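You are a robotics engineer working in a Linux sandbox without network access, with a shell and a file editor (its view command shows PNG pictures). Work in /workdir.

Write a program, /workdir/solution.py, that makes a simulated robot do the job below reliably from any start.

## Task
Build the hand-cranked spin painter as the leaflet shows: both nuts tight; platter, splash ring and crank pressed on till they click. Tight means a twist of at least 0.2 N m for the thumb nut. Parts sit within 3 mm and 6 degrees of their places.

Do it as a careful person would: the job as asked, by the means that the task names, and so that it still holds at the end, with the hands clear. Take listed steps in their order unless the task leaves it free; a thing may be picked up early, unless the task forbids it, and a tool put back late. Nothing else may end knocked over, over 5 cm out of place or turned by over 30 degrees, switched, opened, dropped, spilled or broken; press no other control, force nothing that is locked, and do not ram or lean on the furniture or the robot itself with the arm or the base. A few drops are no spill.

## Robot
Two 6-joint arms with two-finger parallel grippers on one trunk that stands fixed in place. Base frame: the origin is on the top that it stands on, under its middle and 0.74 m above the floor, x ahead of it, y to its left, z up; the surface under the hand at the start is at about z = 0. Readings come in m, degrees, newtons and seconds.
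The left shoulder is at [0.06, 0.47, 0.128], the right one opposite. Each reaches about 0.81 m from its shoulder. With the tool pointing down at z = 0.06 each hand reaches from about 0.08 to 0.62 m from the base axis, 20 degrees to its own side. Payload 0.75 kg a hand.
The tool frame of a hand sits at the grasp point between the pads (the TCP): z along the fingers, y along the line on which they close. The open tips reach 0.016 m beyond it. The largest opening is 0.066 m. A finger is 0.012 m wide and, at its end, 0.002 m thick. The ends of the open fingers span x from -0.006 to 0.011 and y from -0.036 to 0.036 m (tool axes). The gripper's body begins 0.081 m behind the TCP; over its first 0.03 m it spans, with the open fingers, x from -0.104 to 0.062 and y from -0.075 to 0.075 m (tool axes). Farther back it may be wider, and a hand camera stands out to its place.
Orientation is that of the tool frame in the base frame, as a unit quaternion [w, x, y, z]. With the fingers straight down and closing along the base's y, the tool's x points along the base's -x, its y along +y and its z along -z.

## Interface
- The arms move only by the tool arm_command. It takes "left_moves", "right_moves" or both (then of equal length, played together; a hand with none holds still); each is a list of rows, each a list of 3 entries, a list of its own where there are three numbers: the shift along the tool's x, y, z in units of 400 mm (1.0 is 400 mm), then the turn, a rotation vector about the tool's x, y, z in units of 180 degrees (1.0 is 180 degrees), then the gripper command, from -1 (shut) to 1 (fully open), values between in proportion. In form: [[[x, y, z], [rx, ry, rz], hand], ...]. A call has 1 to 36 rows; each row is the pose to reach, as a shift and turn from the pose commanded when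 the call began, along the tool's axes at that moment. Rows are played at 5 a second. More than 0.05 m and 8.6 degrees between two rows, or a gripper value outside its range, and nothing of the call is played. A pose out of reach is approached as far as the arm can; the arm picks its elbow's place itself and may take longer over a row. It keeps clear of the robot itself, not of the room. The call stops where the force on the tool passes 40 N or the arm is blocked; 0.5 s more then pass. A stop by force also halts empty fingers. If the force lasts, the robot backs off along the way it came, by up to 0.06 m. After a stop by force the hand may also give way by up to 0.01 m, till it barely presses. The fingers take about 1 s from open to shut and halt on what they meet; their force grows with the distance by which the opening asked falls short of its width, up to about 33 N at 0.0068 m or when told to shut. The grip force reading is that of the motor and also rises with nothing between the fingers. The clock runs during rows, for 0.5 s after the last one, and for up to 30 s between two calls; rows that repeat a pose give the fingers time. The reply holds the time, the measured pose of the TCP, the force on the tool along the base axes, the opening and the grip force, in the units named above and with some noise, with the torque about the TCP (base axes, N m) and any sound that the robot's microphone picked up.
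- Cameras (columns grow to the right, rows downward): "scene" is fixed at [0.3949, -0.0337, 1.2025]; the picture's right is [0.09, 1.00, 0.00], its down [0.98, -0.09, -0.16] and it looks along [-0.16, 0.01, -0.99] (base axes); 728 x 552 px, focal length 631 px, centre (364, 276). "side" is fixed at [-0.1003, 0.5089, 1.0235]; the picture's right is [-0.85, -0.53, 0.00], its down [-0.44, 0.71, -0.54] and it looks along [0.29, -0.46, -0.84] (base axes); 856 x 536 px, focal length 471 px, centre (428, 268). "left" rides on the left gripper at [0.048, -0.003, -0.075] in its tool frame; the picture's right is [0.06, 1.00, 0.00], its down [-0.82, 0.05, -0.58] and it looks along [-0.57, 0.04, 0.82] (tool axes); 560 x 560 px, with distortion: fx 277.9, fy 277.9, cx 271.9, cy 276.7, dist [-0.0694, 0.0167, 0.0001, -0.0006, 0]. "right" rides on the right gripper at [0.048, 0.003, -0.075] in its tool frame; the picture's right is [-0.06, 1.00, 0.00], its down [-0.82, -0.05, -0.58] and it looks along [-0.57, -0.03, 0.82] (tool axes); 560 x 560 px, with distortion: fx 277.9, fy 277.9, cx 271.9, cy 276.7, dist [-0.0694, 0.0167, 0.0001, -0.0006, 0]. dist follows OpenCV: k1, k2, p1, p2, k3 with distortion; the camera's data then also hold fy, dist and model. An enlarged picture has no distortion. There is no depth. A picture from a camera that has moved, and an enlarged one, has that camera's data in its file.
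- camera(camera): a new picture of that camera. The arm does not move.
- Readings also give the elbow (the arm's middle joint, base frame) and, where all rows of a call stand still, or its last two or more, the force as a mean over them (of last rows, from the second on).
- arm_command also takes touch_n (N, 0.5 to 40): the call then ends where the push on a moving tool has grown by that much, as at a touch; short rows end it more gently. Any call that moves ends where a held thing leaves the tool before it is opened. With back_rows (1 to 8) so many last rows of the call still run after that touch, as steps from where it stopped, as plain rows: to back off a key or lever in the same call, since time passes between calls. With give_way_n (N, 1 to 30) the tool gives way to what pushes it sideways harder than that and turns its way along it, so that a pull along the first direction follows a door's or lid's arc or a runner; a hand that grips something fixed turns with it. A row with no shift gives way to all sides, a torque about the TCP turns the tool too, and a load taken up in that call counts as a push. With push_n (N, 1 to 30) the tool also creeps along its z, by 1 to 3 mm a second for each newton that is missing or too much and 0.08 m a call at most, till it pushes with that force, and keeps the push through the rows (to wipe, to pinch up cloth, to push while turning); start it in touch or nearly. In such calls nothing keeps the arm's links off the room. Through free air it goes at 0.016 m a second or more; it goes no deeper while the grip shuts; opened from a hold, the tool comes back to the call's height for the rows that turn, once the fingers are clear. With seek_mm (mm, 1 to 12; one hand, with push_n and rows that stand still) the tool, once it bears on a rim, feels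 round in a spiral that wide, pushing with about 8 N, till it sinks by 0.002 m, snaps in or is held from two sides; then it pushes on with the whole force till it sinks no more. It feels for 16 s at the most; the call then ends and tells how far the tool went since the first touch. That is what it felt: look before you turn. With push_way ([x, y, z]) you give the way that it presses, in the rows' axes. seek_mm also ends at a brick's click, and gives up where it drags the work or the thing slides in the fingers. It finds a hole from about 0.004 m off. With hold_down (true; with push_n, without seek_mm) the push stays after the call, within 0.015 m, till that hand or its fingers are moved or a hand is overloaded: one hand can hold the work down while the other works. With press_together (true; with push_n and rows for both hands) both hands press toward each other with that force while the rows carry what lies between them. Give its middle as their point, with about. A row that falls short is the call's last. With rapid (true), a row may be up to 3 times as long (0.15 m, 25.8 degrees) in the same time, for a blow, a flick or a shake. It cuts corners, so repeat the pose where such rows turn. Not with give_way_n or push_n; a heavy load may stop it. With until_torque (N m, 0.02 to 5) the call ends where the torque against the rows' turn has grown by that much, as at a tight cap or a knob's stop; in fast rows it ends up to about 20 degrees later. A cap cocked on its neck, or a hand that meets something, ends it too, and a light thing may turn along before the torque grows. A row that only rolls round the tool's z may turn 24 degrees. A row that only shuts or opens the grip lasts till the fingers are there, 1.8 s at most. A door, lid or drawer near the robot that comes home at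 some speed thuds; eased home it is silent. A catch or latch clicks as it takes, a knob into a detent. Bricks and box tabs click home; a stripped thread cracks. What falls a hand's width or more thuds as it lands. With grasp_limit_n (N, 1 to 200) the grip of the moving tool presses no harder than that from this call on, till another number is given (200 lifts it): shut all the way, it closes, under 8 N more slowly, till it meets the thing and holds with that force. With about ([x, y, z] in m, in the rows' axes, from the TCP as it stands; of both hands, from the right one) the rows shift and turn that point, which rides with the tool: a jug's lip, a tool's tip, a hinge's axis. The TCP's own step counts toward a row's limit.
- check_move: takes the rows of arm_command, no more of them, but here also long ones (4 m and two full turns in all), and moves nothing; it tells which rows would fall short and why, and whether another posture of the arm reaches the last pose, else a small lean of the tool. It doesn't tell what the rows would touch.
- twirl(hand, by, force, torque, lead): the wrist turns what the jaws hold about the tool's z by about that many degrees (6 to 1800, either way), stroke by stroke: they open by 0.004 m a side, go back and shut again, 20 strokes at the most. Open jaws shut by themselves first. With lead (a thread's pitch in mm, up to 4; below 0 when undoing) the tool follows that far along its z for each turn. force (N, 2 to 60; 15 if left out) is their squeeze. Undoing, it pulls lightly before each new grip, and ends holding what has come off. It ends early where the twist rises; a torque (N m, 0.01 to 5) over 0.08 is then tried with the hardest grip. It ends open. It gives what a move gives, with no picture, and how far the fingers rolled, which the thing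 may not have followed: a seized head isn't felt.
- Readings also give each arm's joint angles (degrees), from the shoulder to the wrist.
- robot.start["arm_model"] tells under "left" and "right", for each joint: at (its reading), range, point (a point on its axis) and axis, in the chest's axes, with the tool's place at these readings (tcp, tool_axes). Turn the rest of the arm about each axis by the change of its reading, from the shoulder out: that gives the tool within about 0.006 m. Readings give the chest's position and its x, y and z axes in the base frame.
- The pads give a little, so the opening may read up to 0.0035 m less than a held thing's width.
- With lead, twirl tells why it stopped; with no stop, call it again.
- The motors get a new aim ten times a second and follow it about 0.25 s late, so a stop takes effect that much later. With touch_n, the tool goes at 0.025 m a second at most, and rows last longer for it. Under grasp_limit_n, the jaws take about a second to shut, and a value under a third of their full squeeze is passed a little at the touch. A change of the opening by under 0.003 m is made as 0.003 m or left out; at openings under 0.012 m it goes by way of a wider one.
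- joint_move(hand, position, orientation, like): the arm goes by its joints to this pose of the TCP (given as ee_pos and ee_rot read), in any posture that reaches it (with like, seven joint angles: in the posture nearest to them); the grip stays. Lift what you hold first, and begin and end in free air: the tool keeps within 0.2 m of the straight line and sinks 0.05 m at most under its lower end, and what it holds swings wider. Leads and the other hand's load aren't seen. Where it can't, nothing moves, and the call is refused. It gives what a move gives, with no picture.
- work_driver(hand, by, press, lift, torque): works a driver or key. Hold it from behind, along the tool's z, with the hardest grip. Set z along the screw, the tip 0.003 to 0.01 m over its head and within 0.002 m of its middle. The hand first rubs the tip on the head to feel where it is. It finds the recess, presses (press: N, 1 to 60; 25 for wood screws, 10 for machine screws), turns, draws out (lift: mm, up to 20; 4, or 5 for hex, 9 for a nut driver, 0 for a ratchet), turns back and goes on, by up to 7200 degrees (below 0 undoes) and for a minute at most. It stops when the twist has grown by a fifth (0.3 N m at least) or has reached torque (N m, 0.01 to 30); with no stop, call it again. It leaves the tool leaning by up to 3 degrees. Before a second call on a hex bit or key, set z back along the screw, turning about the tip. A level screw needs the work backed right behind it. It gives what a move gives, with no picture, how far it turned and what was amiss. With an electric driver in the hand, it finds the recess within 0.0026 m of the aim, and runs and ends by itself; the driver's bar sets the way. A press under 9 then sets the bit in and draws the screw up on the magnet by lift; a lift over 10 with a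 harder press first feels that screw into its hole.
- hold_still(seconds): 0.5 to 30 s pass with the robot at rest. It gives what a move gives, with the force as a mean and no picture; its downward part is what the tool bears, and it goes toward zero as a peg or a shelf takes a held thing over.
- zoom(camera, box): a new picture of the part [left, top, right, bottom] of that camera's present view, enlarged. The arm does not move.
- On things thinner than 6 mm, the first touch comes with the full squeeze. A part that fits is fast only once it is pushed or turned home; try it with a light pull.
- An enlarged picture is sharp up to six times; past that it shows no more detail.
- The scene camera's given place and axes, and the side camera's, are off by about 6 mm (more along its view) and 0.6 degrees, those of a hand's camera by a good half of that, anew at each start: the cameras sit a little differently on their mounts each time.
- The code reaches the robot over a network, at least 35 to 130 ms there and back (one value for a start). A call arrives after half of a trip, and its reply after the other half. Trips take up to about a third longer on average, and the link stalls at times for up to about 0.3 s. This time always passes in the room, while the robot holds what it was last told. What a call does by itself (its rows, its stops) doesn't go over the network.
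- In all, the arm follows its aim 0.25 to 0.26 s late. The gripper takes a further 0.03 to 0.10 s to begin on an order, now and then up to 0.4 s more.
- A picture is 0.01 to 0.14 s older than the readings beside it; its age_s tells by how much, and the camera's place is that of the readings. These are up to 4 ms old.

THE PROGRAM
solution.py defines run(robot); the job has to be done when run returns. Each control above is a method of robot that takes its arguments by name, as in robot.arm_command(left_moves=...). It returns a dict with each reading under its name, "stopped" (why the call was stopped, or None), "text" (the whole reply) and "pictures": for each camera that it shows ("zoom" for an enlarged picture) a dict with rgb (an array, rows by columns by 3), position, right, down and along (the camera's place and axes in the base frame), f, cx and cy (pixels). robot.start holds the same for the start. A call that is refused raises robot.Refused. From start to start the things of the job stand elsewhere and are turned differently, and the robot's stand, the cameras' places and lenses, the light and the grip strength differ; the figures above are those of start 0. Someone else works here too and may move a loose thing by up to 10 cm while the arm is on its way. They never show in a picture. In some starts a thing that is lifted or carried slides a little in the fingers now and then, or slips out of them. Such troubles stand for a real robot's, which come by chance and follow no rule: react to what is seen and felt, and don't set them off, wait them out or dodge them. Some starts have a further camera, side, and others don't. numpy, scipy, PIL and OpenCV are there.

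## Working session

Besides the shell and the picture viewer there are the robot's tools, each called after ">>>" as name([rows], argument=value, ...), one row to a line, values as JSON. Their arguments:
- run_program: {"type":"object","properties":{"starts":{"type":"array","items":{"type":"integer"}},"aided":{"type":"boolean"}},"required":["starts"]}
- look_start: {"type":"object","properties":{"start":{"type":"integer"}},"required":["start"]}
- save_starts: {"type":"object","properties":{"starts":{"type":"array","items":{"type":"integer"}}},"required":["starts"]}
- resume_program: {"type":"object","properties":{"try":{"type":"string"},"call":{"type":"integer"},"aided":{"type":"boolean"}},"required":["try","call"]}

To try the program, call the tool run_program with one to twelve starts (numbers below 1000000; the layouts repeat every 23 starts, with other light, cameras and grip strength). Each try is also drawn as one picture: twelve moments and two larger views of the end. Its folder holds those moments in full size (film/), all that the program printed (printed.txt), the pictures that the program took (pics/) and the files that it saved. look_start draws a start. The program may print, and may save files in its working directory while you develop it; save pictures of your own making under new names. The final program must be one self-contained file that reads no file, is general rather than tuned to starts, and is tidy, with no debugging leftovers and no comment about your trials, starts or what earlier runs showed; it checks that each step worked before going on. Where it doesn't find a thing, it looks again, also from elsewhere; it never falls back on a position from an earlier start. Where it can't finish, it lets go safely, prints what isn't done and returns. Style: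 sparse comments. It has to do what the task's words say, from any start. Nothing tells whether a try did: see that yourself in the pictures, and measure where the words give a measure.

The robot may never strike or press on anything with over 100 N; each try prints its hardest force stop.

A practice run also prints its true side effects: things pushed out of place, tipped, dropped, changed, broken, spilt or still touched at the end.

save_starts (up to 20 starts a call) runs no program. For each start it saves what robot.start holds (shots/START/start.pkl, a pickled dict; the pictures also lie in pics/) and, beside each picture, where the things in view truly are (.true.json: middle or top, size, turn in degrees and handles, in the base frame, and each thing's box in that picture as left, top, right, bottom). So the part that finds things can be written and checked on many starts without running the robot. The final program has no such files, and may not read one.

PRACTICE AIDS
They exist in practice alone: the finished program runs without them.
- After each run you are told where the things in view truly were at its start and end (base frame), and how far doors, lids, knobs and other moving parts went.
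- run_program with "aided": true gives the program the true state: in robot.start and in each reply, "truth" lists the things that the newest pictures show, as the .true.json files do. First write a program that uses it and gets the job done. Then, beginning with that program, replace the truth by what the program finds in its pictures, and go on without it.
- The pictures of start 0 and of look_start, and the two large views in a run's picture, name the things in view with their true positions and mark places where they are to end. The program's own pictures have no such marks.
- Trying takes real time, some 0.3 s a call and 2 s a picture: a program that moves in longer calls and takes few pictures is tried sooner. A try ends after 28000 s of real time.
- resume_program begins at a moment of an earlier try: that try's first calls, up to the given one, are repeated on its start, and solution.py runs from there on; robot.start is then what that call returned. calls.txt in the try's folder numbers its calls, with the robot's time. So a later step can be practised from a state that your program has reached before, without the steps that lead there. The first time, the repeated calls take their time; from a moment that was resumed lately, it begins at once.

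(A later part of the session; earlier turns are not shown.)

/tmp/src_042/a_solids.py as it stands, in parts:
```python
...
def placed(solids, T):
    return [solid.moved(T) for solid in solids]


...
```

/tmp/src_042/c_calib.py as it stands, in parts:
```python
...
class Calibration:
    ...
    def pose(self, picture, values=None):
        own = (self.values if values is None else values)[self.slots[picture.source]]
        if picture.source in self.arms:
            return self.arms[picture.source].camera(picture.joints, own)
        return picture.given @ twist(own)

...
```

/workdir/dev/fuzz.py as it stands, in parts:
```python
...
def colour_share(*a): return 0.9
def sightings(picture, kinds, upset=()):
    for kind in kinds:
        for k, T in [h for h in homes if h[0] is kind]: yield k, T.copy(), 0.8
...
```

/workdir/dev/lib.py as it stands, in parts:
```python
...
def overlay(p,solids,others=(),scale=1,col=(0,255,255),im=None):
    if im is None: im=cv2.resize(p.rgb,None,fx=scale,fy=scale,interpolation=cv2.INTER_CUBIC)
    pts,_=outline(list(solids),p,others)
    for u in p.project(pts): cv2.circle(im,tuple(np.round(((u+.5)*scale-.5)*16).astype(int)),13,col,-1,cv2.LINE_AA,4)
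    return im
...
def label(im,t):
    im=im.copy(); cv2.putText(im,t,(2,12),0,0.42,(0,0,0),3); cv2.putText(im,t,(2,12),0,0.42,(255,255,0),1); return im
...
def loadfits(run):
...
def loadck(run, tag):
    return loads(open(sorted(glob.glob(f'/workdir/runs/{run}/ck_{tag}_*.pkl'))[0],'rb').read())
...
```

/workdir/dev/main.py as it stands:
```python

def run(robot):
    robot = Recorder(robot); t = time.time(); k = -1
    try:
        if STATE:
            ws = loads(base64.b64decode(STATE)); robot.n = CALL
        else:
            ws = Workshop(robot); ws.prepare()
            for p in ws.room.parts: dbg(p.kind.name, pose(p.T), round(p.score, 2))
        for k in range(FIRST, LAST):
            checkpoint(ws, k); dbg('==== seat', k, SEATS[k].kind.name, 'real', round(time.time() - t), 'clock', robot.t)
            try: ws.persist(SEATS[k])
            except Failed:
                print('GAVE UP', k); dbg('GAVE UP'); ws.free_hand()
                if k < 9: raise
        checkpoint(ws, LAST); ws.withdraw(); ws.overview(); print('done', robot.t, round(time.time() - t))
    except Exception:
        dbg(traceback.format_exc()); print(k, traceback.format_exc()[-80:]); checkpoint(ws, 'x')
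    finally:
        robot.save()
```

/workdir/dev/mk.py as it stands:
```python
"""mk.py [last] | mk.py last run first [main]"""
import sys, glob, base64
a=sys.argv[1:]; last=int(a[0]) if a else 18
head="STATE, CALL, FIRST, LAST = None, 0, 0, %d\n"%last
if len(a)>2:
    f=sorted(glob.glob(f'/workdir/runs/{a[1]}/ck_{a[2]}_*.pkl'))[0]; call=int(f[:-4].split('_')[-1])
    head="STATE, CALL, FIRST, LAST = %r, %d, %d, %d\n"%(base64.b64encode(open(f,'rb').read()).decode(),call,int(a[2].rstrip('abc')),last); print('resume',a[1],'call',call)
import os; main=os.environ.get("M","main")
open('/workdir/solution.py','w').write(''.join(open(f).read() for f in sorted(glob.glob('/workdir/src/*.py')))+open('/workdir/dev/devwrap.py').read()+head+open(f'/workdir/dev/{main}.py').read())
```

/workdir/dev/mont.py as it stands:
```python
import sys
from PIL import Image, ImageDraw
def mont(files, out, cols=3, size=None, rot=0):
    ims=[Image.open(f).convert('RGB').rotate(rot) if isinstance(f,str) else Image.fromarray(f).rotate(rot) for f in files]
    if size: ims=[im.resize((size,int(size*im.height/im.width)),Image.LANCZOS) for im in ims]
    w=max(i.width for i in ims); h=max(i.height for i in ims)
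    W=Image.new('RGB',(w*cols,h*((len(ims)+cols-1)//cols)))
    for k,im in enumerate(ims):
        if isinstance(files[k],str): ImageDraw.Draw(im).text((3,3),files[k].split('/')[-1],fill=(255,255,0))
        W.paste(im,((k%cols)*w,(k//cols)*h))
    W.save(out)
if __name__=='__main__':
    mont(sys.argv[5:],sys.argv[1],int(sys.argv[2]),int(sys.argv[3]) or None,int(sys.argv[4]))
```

```bash
cd /workdir/dev; for d in ../runs/*/; do [ -f $d/pics/000_scene.png ] && [ ! -f $d/pics/000_side.png ] && echo noside $d; done; free -g | head -2; g(){ n=$(grep -m1 "TROUBLE.*$2" ../runs/$1/dbg.txt | awk '{print $1}'); awk -v a=$((n-$3)) -v b=$((n+$4)) '$1>=a && $1<=b' ../runs/$1/dbg.txt | grep -vE "  fit |${5:-XXX}" | cut -c1-140; echo; }; g 047_start24 missed 14 0; g 047_start25 slipped 8 0; g 047_start27 "ring was" 4 30 "approach"; g 047_start23 "gear was" 6 24 approach
```

```text
               total        used        free      shared  buff/cache   available
Mem:               3           0           3           0           0           3
 767 sight (0.06 0.02 0.00 | 0.00 0.00 0.00) 0.63
 769 inspect thumb nut [105.8 33.0 0.0 | -50.2 tilt 0.0] 0.77 1.00 0.77 1
 771    approach [ 1.59  1.97 21.02] [-1.6 -5.8  0.1]
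 772    approach [ 1.65  0.62 11.69] [-0.1  2.   0.4]
 773    approach [ 1.47 -0.35  6.38] [0.6 2.4 1.4]
 774    approach [0.95 0.42 4.11] [ 0.  -7.1  0.5]
 775    approach [0.03 1.37 2.34] [ 0.4 -6.4  1. ]
 776    approach [-0.06  0.51  2.45] [-0.1 -4.8 -0.5]
 777    approach [-0.38 -1.08 -0.36] [ 0.2  6.5 -1.2]
 778 grasp width 0.0 0.026000000000000002 26.0
 779 TROUBLE the fingers missed the thumb nut 

 977    approach [-0.32 -1.86  7.77] [ 2.5 -3.5 -0.1]
 978    approach [-1.3  -1.03  3.71] [ 1.6 -3.8  0. ]
 979    approach [0.95 0.12 2.02] [ 2.  -3.3  1.3]
 980    approach [-0.27  0.07 -0.  ] [ 1.6 -1.8  0.8]
 981    lower [ 0.32 -0.57  4.81] [ 1.1 -0.8  2. ]
 982    lower [ 0.24 -0.41  3.64] [ 0.7 -0.3  5.7]
 983 feel thumb nut (0.06 -0.01 -0.09 | -0.02 0.04 0.08) 0.75 width 0.0239
 983 peck [0. 0.] (0.21 -0.47 12.22 | -0.13 0.06 1.23) -0.7 [ 0.7 -0.3  5.7]
 985    [arm_command] stopped in row 8 (left hand): the held thing left the tool; the commanded pose is now the measured one
 985 TROUBLE the part slipped out of the fingers 

1031 sight (0.02 0.01 0.00 | 0.00 0.00 -0.00) 0.79
1033 inspect splash ring [450.5 271.1 0.0 | 0.0 tilt 0.0] 0.07 0.19 0.07 4
1033 TROUBLE the splash ring was not where it had been seen 
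1036 find_work (-0.09 0.28 0.00 | 0.00 0.00 0.06) 0.72 0.72
1050 plan splash ring [493.9 304.1 0.0 | 0.0 tilt 0.0] direct left 1.2 0.0 1.2 [-27.  25.  94.   3.  63.  33.] [-65.  28.  67.   3.  87. -66
1053 sight (-0.07 0.03 0.00 | 0.00 0.00 -0.00) 0.78
1055 inspect splash ring [494.3 304.0 0.0 | 0.0 tilt 0.0] 0.82 0.86 0.82 4

 328 check small gear (-0.26 0.05 1.24 | 0.00 0.00 0.54) 0.69 1.00 excess 1.2
 328 ==== seat 4 medium gear real 465 clock 344.6
 328 plan medium gear [-2.2 -154.1 0.0 | 1.9 tilt 0.0] direct right 0.3 0.0 0.3 [101.   6. 123.  -2.  52. -34.] [ 70.  46.  52.  -2.  83. -5
 331 sight (-0.25 0.26 0.00 | 0.00 0.00 0.00) 0.81
 334 inspect medium gear [2.4 -151.5 0.0 | -13.2 tilt 0.0] 0.05 0.00 0.05 2
 334 TROUBLE the medium gear was not where it had been seen 
 337 find_work (0.44 0.04 0.00 | 0.00 0.00 -0.16) 0.61 0.61
 352 plan medium gear [-75.6 -182.0 0.0 | -0.5 tilt 0.0] direct right 0.3 0.0 0.3 [115.   6. 123.  -2.  51.  -3.] [70. 46. 51. -2. 84. 20.]
 355 sight (-0.05 -0.32 0.00 | 0.00 0.00 -0.00) 0.77
 358 inspect medium gear [-75.9 -181.8 0.0 | -0.7 tilt 0.0] 0.75 0.96 0.75 2
```

```bash
cd /workdir/dev; sed 's/robot = Recorder(robot); t/robot = Recorder(robot); robot.start = {**robot.start, "pictures": {k: v for k, v in robot.start["pictures"].items() if k != "side"}}; t/' main.py > mainnoside.py; M=mainnoside python mk.py; python names.py; tail -22 ../solution.py | head -4; timeout 300 python fuzz.py 047_start26 0 1 0.02 2>&1 | tail -3; M=mainnoside python mk.py
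```

```text
undefined set()
attrs set()
unused {'run', 'persistent_load', 'persistent_id'}
    return out
STATE, CALL, FIRST, LAST = None, 0, 0, 18

def run(robot):
    seen = ranked([s for picture in pictures for s in sightings(picture, kinds, self.upset, screens)])
                                                      ~~~~~~~~~^^^^^^^^^^^^^^^^^^^^^^^^^^^^^^^^^^^^^
TypeError: sightings() takes from 2 to 3 positional arguments but 4 were given
```

```bash
cd /workdir/dev; grep -n "sightings\|loadck" fuzz.py; sed -i 's/def sightings(picture, kinds, upset=())/def sightings(picture, kinds, upset, screens)/; s/def sightings(picture,kinds,upset=())/def sightings(picture,kinds,upset,screens)/; s/lambda picture,kinds,upset=():/lambda picture,kinds,upset,screens:/' fuzz.py; grep -n "sightings" fuzz.py
```

```text
47:_R = rb = Mock(); ws = loadck(run, ck); rb.bind(ws); ws.calibration.add = lambda p: None
56:def sightings(picture, kinds, upset=()):
56:def sightings(picture, kinds, upset, screens):
```

```bash
cd /workdir/dev; sed -i '47s/$/; ws.missed = getattr(ws, "missed", [])/' fuzz.py; timeout 400 python fuzz.py 047_start26 0 1 0.02 2>&1 | tail -3; M=mainnoside python mk.py
```

```text
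TROUBLE the hand met something on its way down  ['fit', 'bring', 'enter', 'approach']
crank: the hand met something on its way down
seat 17 128 34
```

>>> run_program(starts=[29,48,51,53,55,56])

```text
start 29: the program ran to its end; ended at 1529 s after 1359 calls; force stops 0; side effects: none; picture: runs/048_start29/film.png
truly, at the start (base frame, m): spinner base middle [0.282, 0.01, 0.038], turned -92.0 degrees; axle collar middle [0.039, -0.33, 0.004], turned 96.0 degrees; axle collar middle [0.273, -0.247, 0.004], turned 27.0 degrees; axle collar middle [0.521, -0.466, 0.004], turned -157.0 degrees; large gear middle [0.588, -0.304, 0.026], turned 134.0 degrees; medium gear middle [0.404, -0.393, 0.013], turned 0.0 degrees; small gear middle [0.178, -0.202, 0.03], turned -93.0 degrees; bridge plate middle [0.418, 0.033, 0.02], turned -90.0 degrees; long spacer middle [0.318, -0.224, 0.018], turned -164.0 degrees; washer middle [0.488, -0.113, 0.014], turned -79.0 degrees; long spacer middle [0.309, -0.298, 0.018], turned -129.0 degrees; washer middle [0.498, -0.164, 0.014], turned -79.0 degrees; splash tub middle [0.212, 0.284, 0.028], turned -106.0 degrees; small blank canvas middle [0.343, 0.493, 0.009], turned -29.0 degrees; thumb nut middle [0.106, 0.05, 0.007], turned -9.0 degrees; thumb nut middle [0.5, 0.121, 0.007], turned 31.0 degrees
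truly, at the end (base frame, m): spinner base middle [0.272, 0.008, 0.038], turned -92.0 degrees; axle collar middle [0.274, 0.067, 0.022], turned 51.0 degrees; axle collar middle [0.269, -0.058, 0.022], turned -99.0 degrees; large gear middle [0.269, -0.059, 0.052], turned -146.0 degrees; medium gear middle [0.272, 0.022, 0.039], turned 50.0 degrees; small gear middle [0.274, 0.067, 0.056], turned -63.0 degrees; bridge plate middle [0.272, 0.008, 0.061], turned -92.0 degrees; long spacer middle [0.266, -0.137, 0.035], turned -147.0 degrees; washer middle [0.278, 0.154, 0.062], turned -55.0 degrees; long spacer middle [0.278, 0.153, 0.035], turned 6.0 degrees; washer middle [0.266, -0.136, 0.062], turned -141.0 degrees; splash tub middle [0.274, 0.067, 0.089], turned -79.0 degrees; small blank canvas middle [0.274, 0.068, 0.1], turned -92.0 degrees; thumb nut middle [0.278, 0.153, 0.069], turned 141.0 degrees; thumb nut middle [0.266, -0.136, 0.069], turned -11.0 degrees; platter middle [0.274, 0.067, 0.089], turned 178.0 degrees
done 1527.8 2963

start 48: the program ran to its end; ended at 1347 s after 1230 calls; force stops 0; side effects: none; picture: runs/048_start48/film.png
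truly, at the start (base frame, m): spinner base middle [0.297, 0.025, 0.038], turned -89.0 degrees; axle collar middle [0.209, -0.299, 0.004], turned 65.0 degrees; axle collar middle [0.235, -0.372, 0.004], turned -33.0 degrees; axle collar middle [0.51, -0.325, 0.004], turned -143.0 degrees; large gear middle [0.393, -0.219, 0.026], turned -90.0 degrees; medium gear middle [0.341, -0.34, 0.013], turned -40.0 degrees; small gear middle [0.412, -0.427, 0.03], turned -13.0 degrees; bridge plate middle [0.143, -0.071, 0.009], turned 87.0 degrees; long spacer middle [0.52, -0.242, 0.018], turned 147.0 degrees; washer middle [0.479, -0.052, 0.014], turned -103.0 degrees; long spacer middle [0.307, -0.221, 0.018], turned 155.0 degrees; washer middle [0.467, -0.103, 0.014], turned -103.0 degrees; splash tub middle [0.077, 0.198, 0.028], turned 11.0 degrees; small blank canvas middle [0.533, 0.376, 0.009], turned 131.0 degrees; thumb nut middle [0.215, 0.276, 0.007], turned -123.0 degrees; thumb nut middle [0.477, 0.051, 0.007], turned 28.0 degrees
truly, at the end (base frame, m): spinner base middle [0.29, 0.026, 0.038], turned -86.0 degrees; axle collar middle [0.289, 0.039, 0.022], turned -19.0 degrees; large gear middle [0.294, -0.04, 0.052], turned -50.0 degrees; medium gear middle [0.289, 0.04, 0.039], turned 56.0 degrees; small gear middle [0.286, 0.085, 0.056], turned 33.0 degrees; bridge plate middle [0.289, 0.027, 0.061], turned -86.0 degrees; long spacer middle [0.299, -0.119, 0.036], turned 123.0 degrees; washer middle [0.281, 0.171, 0.062], turned -141.0 degrees; long spacer middle [0.281, 0.171, 0.035], turned -79.0 degrees; washer middle [0.299, -0.118, 0.062], turned -152.0 degrees; splash tub middle [0.286, 0.086, 0.089], turned 90.0 degrees; small blank canvas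 middle [0.285, 0.085, 0.1], turned 3.0 degrees; thumb nut middle [0.281, 0.171, 0.069], turned -31.0 degrees; thumb nut middle [0.513, 0.131, 0.007], turned 40.0 degrees; platter middle [0.286, 0.085, 0.089], turned -177.0 degrees; splash ring middle [0.286, 0.086, 0.122], turned 17.0 degrees
thumb nut: the thumb nut was not where it had been seen
thumb nut: the fingers missed the thumb nut
thumb nut: the fingers missed the thumb nut
thumb nut: no hand can bring the thumb nut
thumb nut: no hand can bring the thumb nut
thumb nut: no hand can bring the thumb nut
thumb nut: no hand can bring the thumb nut
thumb nut: no hand can bring the thumb nut
GAVE UP 12
done 1346.7 2581

start 51: the program ran to its end; ended at 1395 s after 1244 calls; force stops 0; side effects: none; picture: runs/048_start51/film.png
truly, at the start (base frame, m): spinner base middle [0.297, -0.089, 0.038], turned -89.0 degrees; axle collar middle [0.496, -0.289, 0.004], turned 1.0 degrees; axle collar middle [0.369, -0.518, 0.004], turned 38.0 degrees; axle collar middle [0.294, -0.48, 0.004], turned 55.0 degrees; large gear middle [0.573, -0.396, 0.026], turned 166.0 degrees; medium gear middle [0.433, -0.36, 0.013], turned 2.0 degrees; small gear middle [0.221, -0.383, 0.03], turned -179.0 degrees; bridge plate middle [0.425, -0.079, 0.02], turned -90.0 degrees; long spacer middle [0.315, -0.303, 0.018], turned -36.0 degrees; washer middle [0.494, -0.172, 0.014], turned -86.0 degrees; long spacer middle [0.169, -0.004, 0.018], turned 155.0 degrees; washer middle [0.498, -0.224, 0.014], turned -86.0 degrees; splash tub middle [0.274, 0.212, 0.028], turned -77.0 degrees; small blank canvas middle [0.06, 0.097, 0.009], turned 172.0 degrees; thumb nut middle [0.487, -0.013, 0.007], turned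 151.0 degrees; thumb nut middle [0.384, 0.141, 0.007], turned 98.0 degrees
truly, at the end (base frame, m): spinner base middle [0.289, -0.091, 0.038], turned -88.0 degrees; axle collar middle [0.287, -0.032, 0.022], turned 147.0 degrees; axle collar middle [0.292, -0.158, 0.022], turned 81.0 degrees; large gear middle [0.292, -0.158, 0.052], turned -69.0 degrees; medium gear middle [0.289, -0.077, 0.039], turned 70.0 degrees; small gear middle [0.287, -0.032, 0.056], turned -117.0 degrees; bridge plate middle [0.289, -0.091, 0.061], turned -88.0 degrees; long spacer middle [0.295, -0.236, 0.035], turned -4.0 degrees; washer middle [0.284, 0.054, 0.062], turned -54.0 degrees; long spacer middle [0.283, 0.054, 0.035], turned 175.0 degrees; washer middle [0.295, -0.236, 0.062], turned -122.0 degrees; splash tub middle [0.286, -0.032, 0.089], turned -180.0 degrees; small blank canvas middle [0.286, -0.032, 0.1], turned -177.0 degrees; thumb nut middle [0.295, -0.236, 0.069], turned 22.0 degrees; thumb nut middle [0.283, 0.054, 0.069], turned -13.0 degrees; platter middle [0.287, -0.032, 0.089], turned -177.0 degrees
axle collar: the axle collar was not where it had been seen
done 1394.0 2997

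start 53: the program ran to its end; ended at 3538 s after 2429 calls; force stops 0; side effects: none; picture: runs/048_start53/film.png
truly, at the start (base frame, m): spinner base middle [0.263, -0.184, 0.038], turned -85.0 degrees; axle collar middle [0.232, -0.571, 0.004], turned 21.0 degrees; axle collar middle [0.277, -0.449, 0.004], turned 79.0 degrees; axle collar middle [0.333, -0.544, 0.004], turned -92.0 degrees; large gear middle [0.435, -0.447, 0.026], turned 144.0 degrees; medium gear middle [0.573, -0.44, 0.013], turned -52.0 degrees; small gear middle [0.326, -0.615, 0.03], turned -58.0 degrees; bridge plate middle [0.421, -0.174, 0.02], turned -92.0 degrees; long spacer middle [0.22, -0.489, 0.018], turned 67.0 degrees; washer middle [0.487, -0.266, 0.014], turned -91.0 degrees; long spacer middle [0.154, -0.264, 0.018], turned 117.0 degrees; washer middle [0.486, -0.318, 0.014], turned -91.0 degrees; splash tub middle [0.223, 0.09, 0.028], turned 176.0 degrees; small blank canvas middle [0.155, 0.341, 0.009], turned 76.0 degrees; thumb nut middle [0.481, -0.145, 0.007], turned 90.0 degrees; thumb nut middle [0.483, -0.196, 0.007], turned -16.0 degrees
truly, at the end (base frame, m): spinner base middle [0.259, -0.185, 0.038], turned -85.0 degrees; axle collar middle [0.254, -0.126, 0.022], turned 116.0 degrees; axle collar middle [0.257, -0.171, 0.022], turned 130.0 degrees; axle collar middle [0.264, -0.252, 0.022], turned 4.0 degrees; large gear middle [0.264, -0.252, 0.052], turned -156.0 degrees; medium gear middle [0.258, -0.171, 0.039], turned -4.0 degrees; small gear middle [0.254, -0.126, 0.056], turned -55.0 degrees; bridge plate middle [0.258, -0.185, 0.061], turned -85.0 degrees; long spacer middle [0.247, -0.041, 0.036], turned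 132.0 degrees; washer middle [0.27, -0.329, 0.062], turned -171.0 degrees; long spacer middle [0.27, -0.33, 0.035], turned 107.0 degrees; washer middle [0.247, -0.04, 0.062], turned 137.0 degrees; splash tub middle [0.254, -0.127, 0.089], turned 119.0 degrees; small blank canvas middle [0.253, -0.126, 0.1], turned -175.0 degrees; thumb nut middle [0.247, -0.04, 0.07], turned -44.0 degrees; thumb nut middle [0.27, -0.329, 0.069], turned -170.0 degrees
thumb nut: the part slipped out of the fingers
thumb nut: the thumb nut is not fast
thumb nut: the thumb nut is not seen on its post
thumb nut: the thumb nut is not fast
thumb nut: the thumb nut is not fast
thumb nut: the thumb nut is not fast
thumb nut: the thumb nut is not fast
thumb nut: the thumb nut is not fast
GAVE UP 11
splash tub: the part slipped out of the fingers
platter: the platter was not where it had been seen
done 3536.9 9592

start 55: the program ran to its end; ended at 1380 s after 1264 calls; force stops 0; side effects: none; picture: runs/048_start55/film.png
truly, at the start (base frame, m): spinner base middle [0.298, -0.056, 0.038], turned -93.0 degrees; axle collar middle [0.095, -0.285, 0.004], turned -24.0 degrees; axle collar middle [0.432, -0.29, 0.004], turned -60.0 degrees; axle collar middle [0.296, -0.544, 0.004], turned 125.0 degrees; large gear middle [0.471, -0.404, 0.026], turned -92.0 degrees; medium gear middle [0.061, -0.12, 0.013], turned 102.0 degrees; small gear middle [0.372, -0.443, 0.03], turned -154.0 degrees; bridge plate middle [0.414, -0.068, 0.02], turned -90.0 degrees; long spacer middle [0.366, -0.322, 0.018], turned 143.0 degrees; washer middle [0.474, -0.16, 0.014], turned -89.0 degrees; long spacer middle [0.426, -0.545, 0.018], turned -67.0 degrees; washer middle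 [0.474, -0.212, 0.014], turned -89.0 degrees; splash tub middle [0.355, 0.199, 0.028], turned -3.0 degrees; small blank canvas middle [0.322, 0.341, 0.009], turned -144.0 degrees; thumb nut middle [0.182, 0.029, 0.007], turned 49.0 degrees; thumb nut middle [0.47, -0.003, 0.007], turned -1.0 degrees
truly, at the end (base frame, m): spinner base middle [0.289, -0.055, 0.038], turned -92.0 degrees; axle collar middle [0.289, -0.041, 0.022], turned -43.0 degrees; axle collar middle [0.286, -0.122, 0.022], turned -49.0 degrees; axle collar middle [0.291, 0.004, 0.022], turned -161.0 degrees; large gear middle [0.286, -0.122, 0.052], turned -10.0 degrees; medium gear middle [0.29, -0.041, 0.039], turned 95.0 degrees; small gear middle [0.291, 0.004, 0.056], turned -62.0 degrees; bridge plate middle [0.288, -0.055, 0.061], turned -92.0 degrees; long spacer middle [0.295, 0.091, 0.035], turned -176.0 degrees; washer middle [0.294, 0.09, 0.062], turned 175.0 degrees; long spacer middle [0.283, -0.199, 0.035], turned 5.0 degrees; washer middle [0.283, -0.199, 0.062], turned -131.0 degrees; splash tub middle [0.291, 0.004, 0.089], turned 24.0 degrees; small blank canvas middle [0.291, 0.005, 0.1], turned 178.0 degrees; thumb nut middle [0.295, 0.09, 0.069], turned 139.0 degrees; thumb nut middle [0.283, -0.199, 0.069], turned 166.0 degrees
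done 1378.6 2917

start 56: the program ran to its end; ended at 1536 s after 1426 calls; force stops 0; side effects: none; picture: runs/048_start56/film.png
truly, at the start (base frame, m): spinner base middle [0.189, 0.01, 0.038], turned -92.0 degrees; axle collar middle [0.358, 0.042, 0.004], turned 95.0 degrees; axle collar middle [-0.01, -0.311, 0.004], turned -70.0 degrees; axle collar middle [0.202, -0.273, 0.004], turned -163.0 degrees; large gear middle [0.248, -0.42, 0.026], turned -8.0 degrees; medium gear middle [0.429, -0.328, 0.013], turned 41.0 degrees; small gear middle [0.38, -0.153, 0.03], turned 25.0 degrees; bridge plate middle [0.304, -0.007, 0.02], turned -91.0 degrees; long spacer middle [0.17, -0.22, 0.018], turned -68.0 degrees; washer middle [0.386, -0.043, 0.014], turned -88.0 degrees; long spacer middle [-0.062, -0.24, 0.018], turned 116.0 degrees; washer middle [0.388, -0.094, 0.014], turned -88.0 degrees; splash tub middle [0.187, 0.265, 0.028], turned -87.0 degrees; small blank canvas middle [0.275, 0.445, 0.009], turned -105.0 degrees; thumb nut middle [0.015, 0.074, 0.007], turned -95.0 degrees; thumb nut middle [0.383, 0.158, 0.007], turned -109.0 degrees
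truly, at the end (base frame, m): spinner base middle [0.183, -0.007, 0.038], turned -93.0 degrees; axle collar middle [0.184, 0.006, 0.022], turned -180.0 degrees; axle collar middle [0.179, -0.074, 0.022], turned -119.0 degrees; axle collar middle [0.186, 0.052, 0.022], turned -92.0 degrees; large gear middle [0.179, -0.074, 0.052], turned 32.0 degrees; medium gear middle [0.184, 0.006, 0.039], turned 80.0 degrees; small gear middle [0.187, 0.052, 0.056], turned 85.0 degrees; bridge plate middle [0.183, -0.008, 0.061], turned -93.0 degrees; long spacer middle [0.192, 0.137, 0.035], turned -27.0 degrees; washer middle [0.192, 0.138, 0.062], turned -147.0 degrees; long spacer middle [0.174, -0.152, 0.035], turned 68.0 degrees; washer middle [0.174, -0.152, 0.062], turned -133.0 degrees; splash tub middle [0.186, 0.052, 0.089], turned -45.0 degrees; small blank canvas middle [0.186, 0.052, 0.1], turned -95.0 degrees; thumb nut middle [0.174, -0.152, 0.069], turned -73.0 degrees; thumb nut middle [0.192, 0.138, 0.069], turned 175.0 degrees
thumb nut: the arm fell short of a pose
small blank canvas: the fingers missed the small blank canvas
done 1535.7 3121
```

```bash
cd /workdir/dev; n=$(grep -m1 "TROUBLE.*slipped" ../runs/048_start53/dbg.txt | awk '{print $1}'); awk -v a=$((n-12)) -v b=$((n+230)) '$1>=a && $1<=b' ../runs/048_start53/dbg.txt | grep -vE "  fit |approach" | cut -c1-130 | head -110
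```

```text
 588 inspect thumb nut [481.3 -146.4 0.8 | 14.2 tilt 0.0] 0.79 0.75 0.62 1
 596 grasp width 0.0241 0.026000000000000002 33.1
 598 feel thumb nut (-0.32 -0.38 0.02 | -0.58 -0.24 2.47) 0.66 width 0.0241
 598    carry (-236.24 103.47 68.22 | 0.17 -1.90 -37.46)
 599    [arm_command] heard: thud | stopped in row 6 (right hand): the held thing left the tool; the commanded pose is now the mea
 599 TROUBLE the part slipped out of the fingers 
 604 find_work (0.35 0.08 0.00 | 0.00 0.00 0.16) 0.71 0.71
 617 check thumb nut (0.87 0.45 -12.55 | 0.00 0.00 2.01) 0.19 0.00 excess -12.5
 620 check thumb nut (0.09 0.31 -6.37 | 0.00 0.00 2.65) 0.17 0.00 excess -6.4
 623 check thumb nut (-1.26 -0.10 -4.40 | 0.00 0.00 -6.43) 0.19 0.00 excess -4.4
 623 plan thumb nut [447.0 -182.2 0.0 | 0.4 tilt 0.0] direct right 2.4 0.6 1.8 [38. 33. 84. -4. 63. 38.] [68. 26. 82. -4. 71. 33.]
 626 sight (0.02 0.01 0.00 | 0.00 0.00 0.00) 0.55
 628 inspect thumb nut [449.1 -182.3 -3.4 | -14.2 tilt 0.0] 0.65 0.79 0.34 20
 637 grasp width 0.0258 0.026000000000000002 33.4
 640 feel thumb nut (0.32 -0.63 0.34 | -0.11 -0.09 0.17) 0.63 width 0.0258
 640    carry (-199.76 142.41 71.18 | 0.47 -0.42 49.13)
 642 feel thumb nut (-0.06 -0.02 0.09 | 0.10 -0.05 0.09) 0.64 width 0.0258
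 642    carry (2.83 -2.39 2.00 | 0.11 0.08 -0.35)
 649    lower [0.37 0.15 5.11] [-1.4 -3.8 -0.1]
 650    lower [0.93 1.   4.89] [-0.3  2.9  1.3]
 651    lower [ 0.51 -0.18  2.49] [1.1 2.6 0.4]
 652    lower [-0.5   0.76  0.4 ] [-1.  -4.8  1.3]
 653 feel thumb nut (0.05 0.02 -0.04 | -0.11 0.09 -0.01) 0.63 width 0.0258
 653 peck [0. 0.] (-0.55 0.75 8.94 | -0.54 0.12 0.13) -3.9 [-1.  -4.8  1.3]
 657 check thumb nut (0.43 -0.12 -3.89 | 0.00 0.00 8.36) 0.68 0.83 excess -3.9
 661 nut [249.9 -40.7 58.8 | -76.7 tilt 0.0] 0.59 hub [250.76 -40.87  86.03] -0.08
 672   gripped [249.43 -40.71  66.3 ] 0.0241 0.01 [-0.73 -0.97  0.09]
 673 stroke 294 0.04 [ 1.2  3.7 -0.2] 0.0241
 676 nut [249.9 -40.4 58.8 | -67.6 tilt 0.0] 0.61 hub [250.47 -40.2   68.07] -0.09
 682   gripped [250.45 -39.91  66.48] 0.0249 -0.01 [-0.49 -0.24 -0.04]
 683 stroke 294 0.05 [0.4 2.  1.2] 0.0246
 686 nut [249.6 -41.1 58.9 | -70.8 tilt 0.0] 0.61 hub [250.68 -39.88  67.44] -0.05
 693   gripped [249.37 -40.76  65.71] 0.0255 -0.03 [-0.38 -1.01  0.35]
 694 stroke 294 0.04 [ 0.9 -0.2 -0.1] 0.0255
 697 nut [249.7 -40.6 58.8 | -64.6 tilt 0.0] 0.65 hub [249.89 -40.97  67.09] -0.08
 698   gripped [249.34 -40.96  67.62] 0.0241 0.00 [-1.03 -2.43  0.25]
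 699 stroke 294 0.08 [0.8 1.8 0.3] 0.0241
 702 nut [249.7 -40.9 58.9 | -62.9 tilt 0.0] 0.66 hub [250.28 -40.    68.46] -0.09
 708   gripped [248.36 -41.45  64.67] 0.0258 -0.01 [-0.54 -0.72  0.24]
 709 stroke 294 0.06 [ 0.1  0.7 -0.2] 0.0258
 712 nut [249.7 -40.5 58.8 | -56.0 tilt 0.0] 0.61 hub [250.6  -40.04  66.83] -0.06
 713   gripped [250.68 -40.17  67.03] 0.0241 0.01 [-0.57 -1.98 -0.09]
 714 stroke 294 0.06 [-0.1  0.4 -0.5] 0.0241
 717 nut [249.5 -41.2 58.9 | -49.5 tilt 0.0] 0.63 hub [251.22 -38.74  68.69] -0.08
 724   gripped [248.79 -41.29  66.08] 0.0258 -0.02 [-1.01 -2.79 -0.83]
 725 stroke 294 0.07 [0.3 0.4 0.8] 0.0258
 728 nut [249.8 -40.4 58.8 | -43.7 tilt 0.0] 0.63 hub [249.97 -40.66  67.66] -0.11
 729   gripped [249.88 -40.55  67.85] 0.0238 0.03 [-0.48 -1.76 -0.06]
 730 stroke 295 0.09 [ 0.  -0.6 -0.9] 0.0238
 733 nut [249.6 -41.3 58.8 | -34.8 tilt 0.0] 0.67 hub [249.47 -39.33  69.63] -0.08
 739   gripped [248.26 -41.62  64.93] 0.0258 0.02 [-0.88 -0.32  0.06]
 740 stroke 295 0.09 [-0.8 -0.1 -0.1] 0.0258
 743 nut [250.1 -41.1 58.7 | -27.1 tilt 0.0] 0.63 hub [250.61 -40.43  66.99] -0.06
 744   gripped [250.24 -40.64  67.12] 0.0241 0.02 [-0.32 -1.04 -0.06]
 745 stroke 294 0.05 [-0.8 -1.7  0.1] 0.0241
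 748 nut [249.8 -41.0 58.8 | -19.7 tilt 0.0] 0.61 hub [251.43 -39.74  68.85] -0.04
 754   gripped [249.4  -40.8   66.38] 0.0258 0.03 [-1.08 -1.62 -0.65]
 755 stroke 295 0.09 [ 0.1  0.2 -0.5] 0.0258
 758 nut [250.0 -40.5 59.1 | -15.0 tilt 0.0] 0.63 hub [250.4  -40.17  68.02] -0.04
 763   gripped [249.29 -40.83  66.11] 0.0241 -0.00 [-0.37 -0.03  0.58]
 764 stroke 294 0.02 [0.2 2.3 0.7] 0.0241
 767 nut [250.0 -40.8 58.7 | -3.5 tilt 0.0] 0.66 hub [250.51 -40.65  67.87] -0.06
 768   gripped [250.26 -40.66  67.99] 0.0258 0.01 [ 0.02 -0.61  0.08]
 769 stroke 294 0.07 [-0.7 -0.7  0.4] 0.0258
 772 nut [250.1 -40.9 58.9 | 0.4 tilt 0.0] 0.61 hub [250.37 -39.55  69.56] -0.09
 778   gripped [249.88 -40.57  65.92] 0.0241 -0.04 [-0.5  -0.45 -0.27]
 779 stroke 294 0.05 [ 1.3  1.6 -0.1] 0.0241
 782 nut [250.2 -41.2 58.9 | 11.1 tilt 0.0] 0.62 hub [250.48 -39.55  68.  ] -0.02
 789   gripped [249.04 -40.91  65.62] 0.0258 -0.01 [-0.46 -0.89 -0.15]
 790 stroke 294 0.08 [-1.5 -3.3 -1.7] 0.0258
 793 nut [250.0 -41.1 58.9 | 12.4 tilt 0.0] 0.65 hub [250.73 -40.25  68.1 ] -0.06
 805   gripped [248.84 -41.27  66.89] 0.0252 -0.03 [-1.29 -2.81  0.17]
 806 stroke 294 0.06 [ 0.5 -1.  -0.7] 0.0241
 809 nut [249.6 -40.8 58.9 | 24.6 tilt 0.0] 0.64 hub [250.06 -41.08  68.28] -0.06
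 815   gripped [249.66 -40.93  65.62] 0.0258 0.00 [-0.2  -0.29  0.35]
 816 stroke 294 0.06 [ 0.8 -0.3 -0.1] 0.0258
 819 nut [249.7 -41.2 58.8 | 26.9 tilt 0.0] 0.61 hub [250.8  -40.5   67.64] -0.06
 820   gripped [250.68 -40.36  67.94] 0.0241 0.07 [-0.77 -2.05  0.01]
 821 stroke 294 0.06 [0.7 2.2 0.3] 0.0241
 823 TROUBLE the thumb nut is not fast 
 826 find_work (-0.12 0.19 0.00 | 0.00 0.00 0.05) 0.70 0.70
```

```bash
cd /workdir/dev; n=$(grep -m1 "TROUBLE" ../runs/048_start48/dbg.txt | awk '{print $1}'); awk -v a=$((n-8)) '$1>=a' ../runs/048_start48/dbg.txt | grep -vE "  fit " | sed '/GAVE/q' | cut -c1-150 | grep -E "plan |inspect|TROUBLE|grasp|====|stopped" | head -40
```

```text
 819 ==== seat 12 thumb nut real 1745 clock 903.3
 819 plan thumb nut [475.2 51.0 0.0 | 10.5 tilt 0.0] relay [140.0 90.0 0.0 | -60.0 tilt 0.0] left 5.7 2.2 1.8 [-52.  48.  56.  21.  67. -70.] [-83.   
 821 inspect thumb nut [472.2 48.9 0.0 | 2.7 tilt 0.0] 0.14 0.00 0.14 20
 821 TROUBLE the thumb nut was not where it had been seen 
 834 plan thumb nut [487.4 132.0 0.0 | -3.3 tilt 0.0] relay [80.0 -90.0 0.0 | -150.0 tilt 0.0] left 27.9 14.0 12.4 [ -52.   31.  103.   81.   36. -114
 836 inspect thumb nut [486.1 132.6 0.0 | -6.1 tilt 0.0] 0.69 0.62 0.69 20
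 853 grasp width 0.0 0.026000000000000002 26.1
 854 TROUBLE the fingers missed the thumb nut 
 867 plan thumb nut [486.1 132.6 0.0 | -6.1 tilt 0.0] relay [80.0 75.0 0.0 | 180.0 tilt 0.0] left 31.1 16.3 13.0 [ -52.   30.  105.   84.   33. -115.]
 869 inspect thumb nut [499.5 132.3 -0.4 | -9.9 tilt 0.0] 0.81 0.54 0.23 20
 877 grasp width 0.0 0.026000000000000002 26.0
 878 TROUBLE the fingers missed the thumb nut 
 891 TROUBLE no hand can bring the thumb nut 
 902 TROUBLE no hand can bring the thumb nut 
 913 TROUBLE no hand can bring the thumb nut 
 924 TROUBLE no hand can bring the thumb nut 
 935 TROUBLE no hand can bring the thumb nut 
```

```bash
cd /workdir/dev; awk '$1>=834 && $1<=878' ../runs/048_start48/dbg.txt | grep -vE "  fit " | cut -c1-190; sed -n '/^def tool_pose/,/^$/p' ../src/a_core.py; cat > p7.py <<'EOF'
import sys; sys.path.insert(0,'/workdir/dev')
from lib import *
a=loadfits('048_start48'); b=loadfits('048_start53'); ims=[]
def add(fits,call,k=0):
    f=[f for f in fits if f['picture'].call==call][k]; p=f['picture']; sc=400/p.rgb.shape[1]
    ims.append(label(overlay(p,placed(f['solids'],f['out'][0]),f['others'],sc,im=cv2.resize(p.rgb,None,fx=sc,fy=sc)),'%d %.2f'%(call,f['out'][1])))
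add(a,836); add(a,869,-1); add(b,628,-1); add(b,640); add(b,657); add(b,676)
mont(ims,'/workdir/v/f.png',3); print(pose(loadck('048_start48',12).room.leaflet))
EOF
python p7.py
```

```text
 834 plan thumb nut [487.4 132.0 0.0 | -3.3 tilt 0.0] relay [80.0 -90.0 0.0 | -150.0 tilt 0.0] left 27.9 14.0 12.4 [ -52.   31.  103.   81.   36. -114.] [-72.  44.  78. -56.  63. 108.]
 836 inspect thumb nut [486.1 132.6 0.0 | -6.1 tilt 0.0] 0.69 0.62 0.69 20
 838    approach [-1.1  -5.07 19.62] [-0.6  2.1  1.5]
 839    approach [ 1.29 -1.75 11.18] [ 0.7 -1.   2.1]
 840    approach [0.89 0.67 6.61] [ 1.7 -0.7  1.6]
 841    approach [ 1.97 -1.24  3.84] [-2.9  5.3  1.4]
 842    approach [ 0.99 -0.6   2.71] [-1.   2.2 -1.7]
 843    approach [ 0.99 -0.5   3.09] [-0.9  1.4 -3.2]
 844    approach [0.68 0.36 2.57] [ 3.  -4.  -2.1]
 845    approach [-2.93  0.8   0.39] [ 2.6 -2.5 -1.2]
 847    approach [1.81 0.2  9.49] [ 4.3 -4.8 -3.3]
 848    approach [0.91 1.05 7.81] [ 3.3 -4.3 -0.9]
 849    approach [ 0.17 -0.42  4.85] [0.2 1.  2. ]
 850    approach [0.06 0.33 2.12] [1.2 0.3 2.4]
 851    approach [-0.1   0.43  0.81] [ 1.4 -1.1  2. ]
 852    approach [-0.28  0.01 -1.21] [-0.7  1.   2. ]
 853 grasp width 0.0 0.026000000000000002 26.1
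 854 TROUBLE the fingers missed the thumb nut 
 857 find_work (0.02 -0.04 0.00 | 0.00 0.00 -0.02) 0.67 0.67
 867 plan thumb nut [486.1 132.6 0.0 | -6.1 tilt 0.0] relay [80.0 75.0 0.0 | 180.0 tilt 0.0] left 31.1 16.3 13.0 [ -52.   30.  105.   84.   33. -115.] [-65.  33.  98. -42.  80. 135.]
 869 inspect thumb nut [499.5 132.3 -0.4 | -9.9 tilt 0.0] 0.81 0.54 0.23 20
 871    approach [ 3.83 -4.39 19.97] [-3.4  3.6  2.4]
 872    approach [ 2.94  0.45 12.16] [ 0.5 -1.2  2. ]
 873    approach [-0.03 -0.23  7.64] [ 0.6 -0.2  1.4]
 874    approach [1.2  0.52 4.15] [-0.5 -0.5  1.8]
 875    approach [-1.27 -0.82  2.14] [ 1.2 -0.1  1.5]
 876    approach [-0.51  0.73 -1.68] [-1.8  0.9  1.9]
 877 grasp width 0.0 0.026000000000000002 26.0
 878 TROUBLE the fingers missed the thumb nut 
def tool_pose(p, yaw, pitch=0.0):
    """Fingers down, camera looking towards yaw, fingers leaning that way by pitch."""
    return flat(*p, yaw) @ turn(1, np.pi - pitch)

[505.6 41.1 0.0 | 0.1 tilt 0.0]
```

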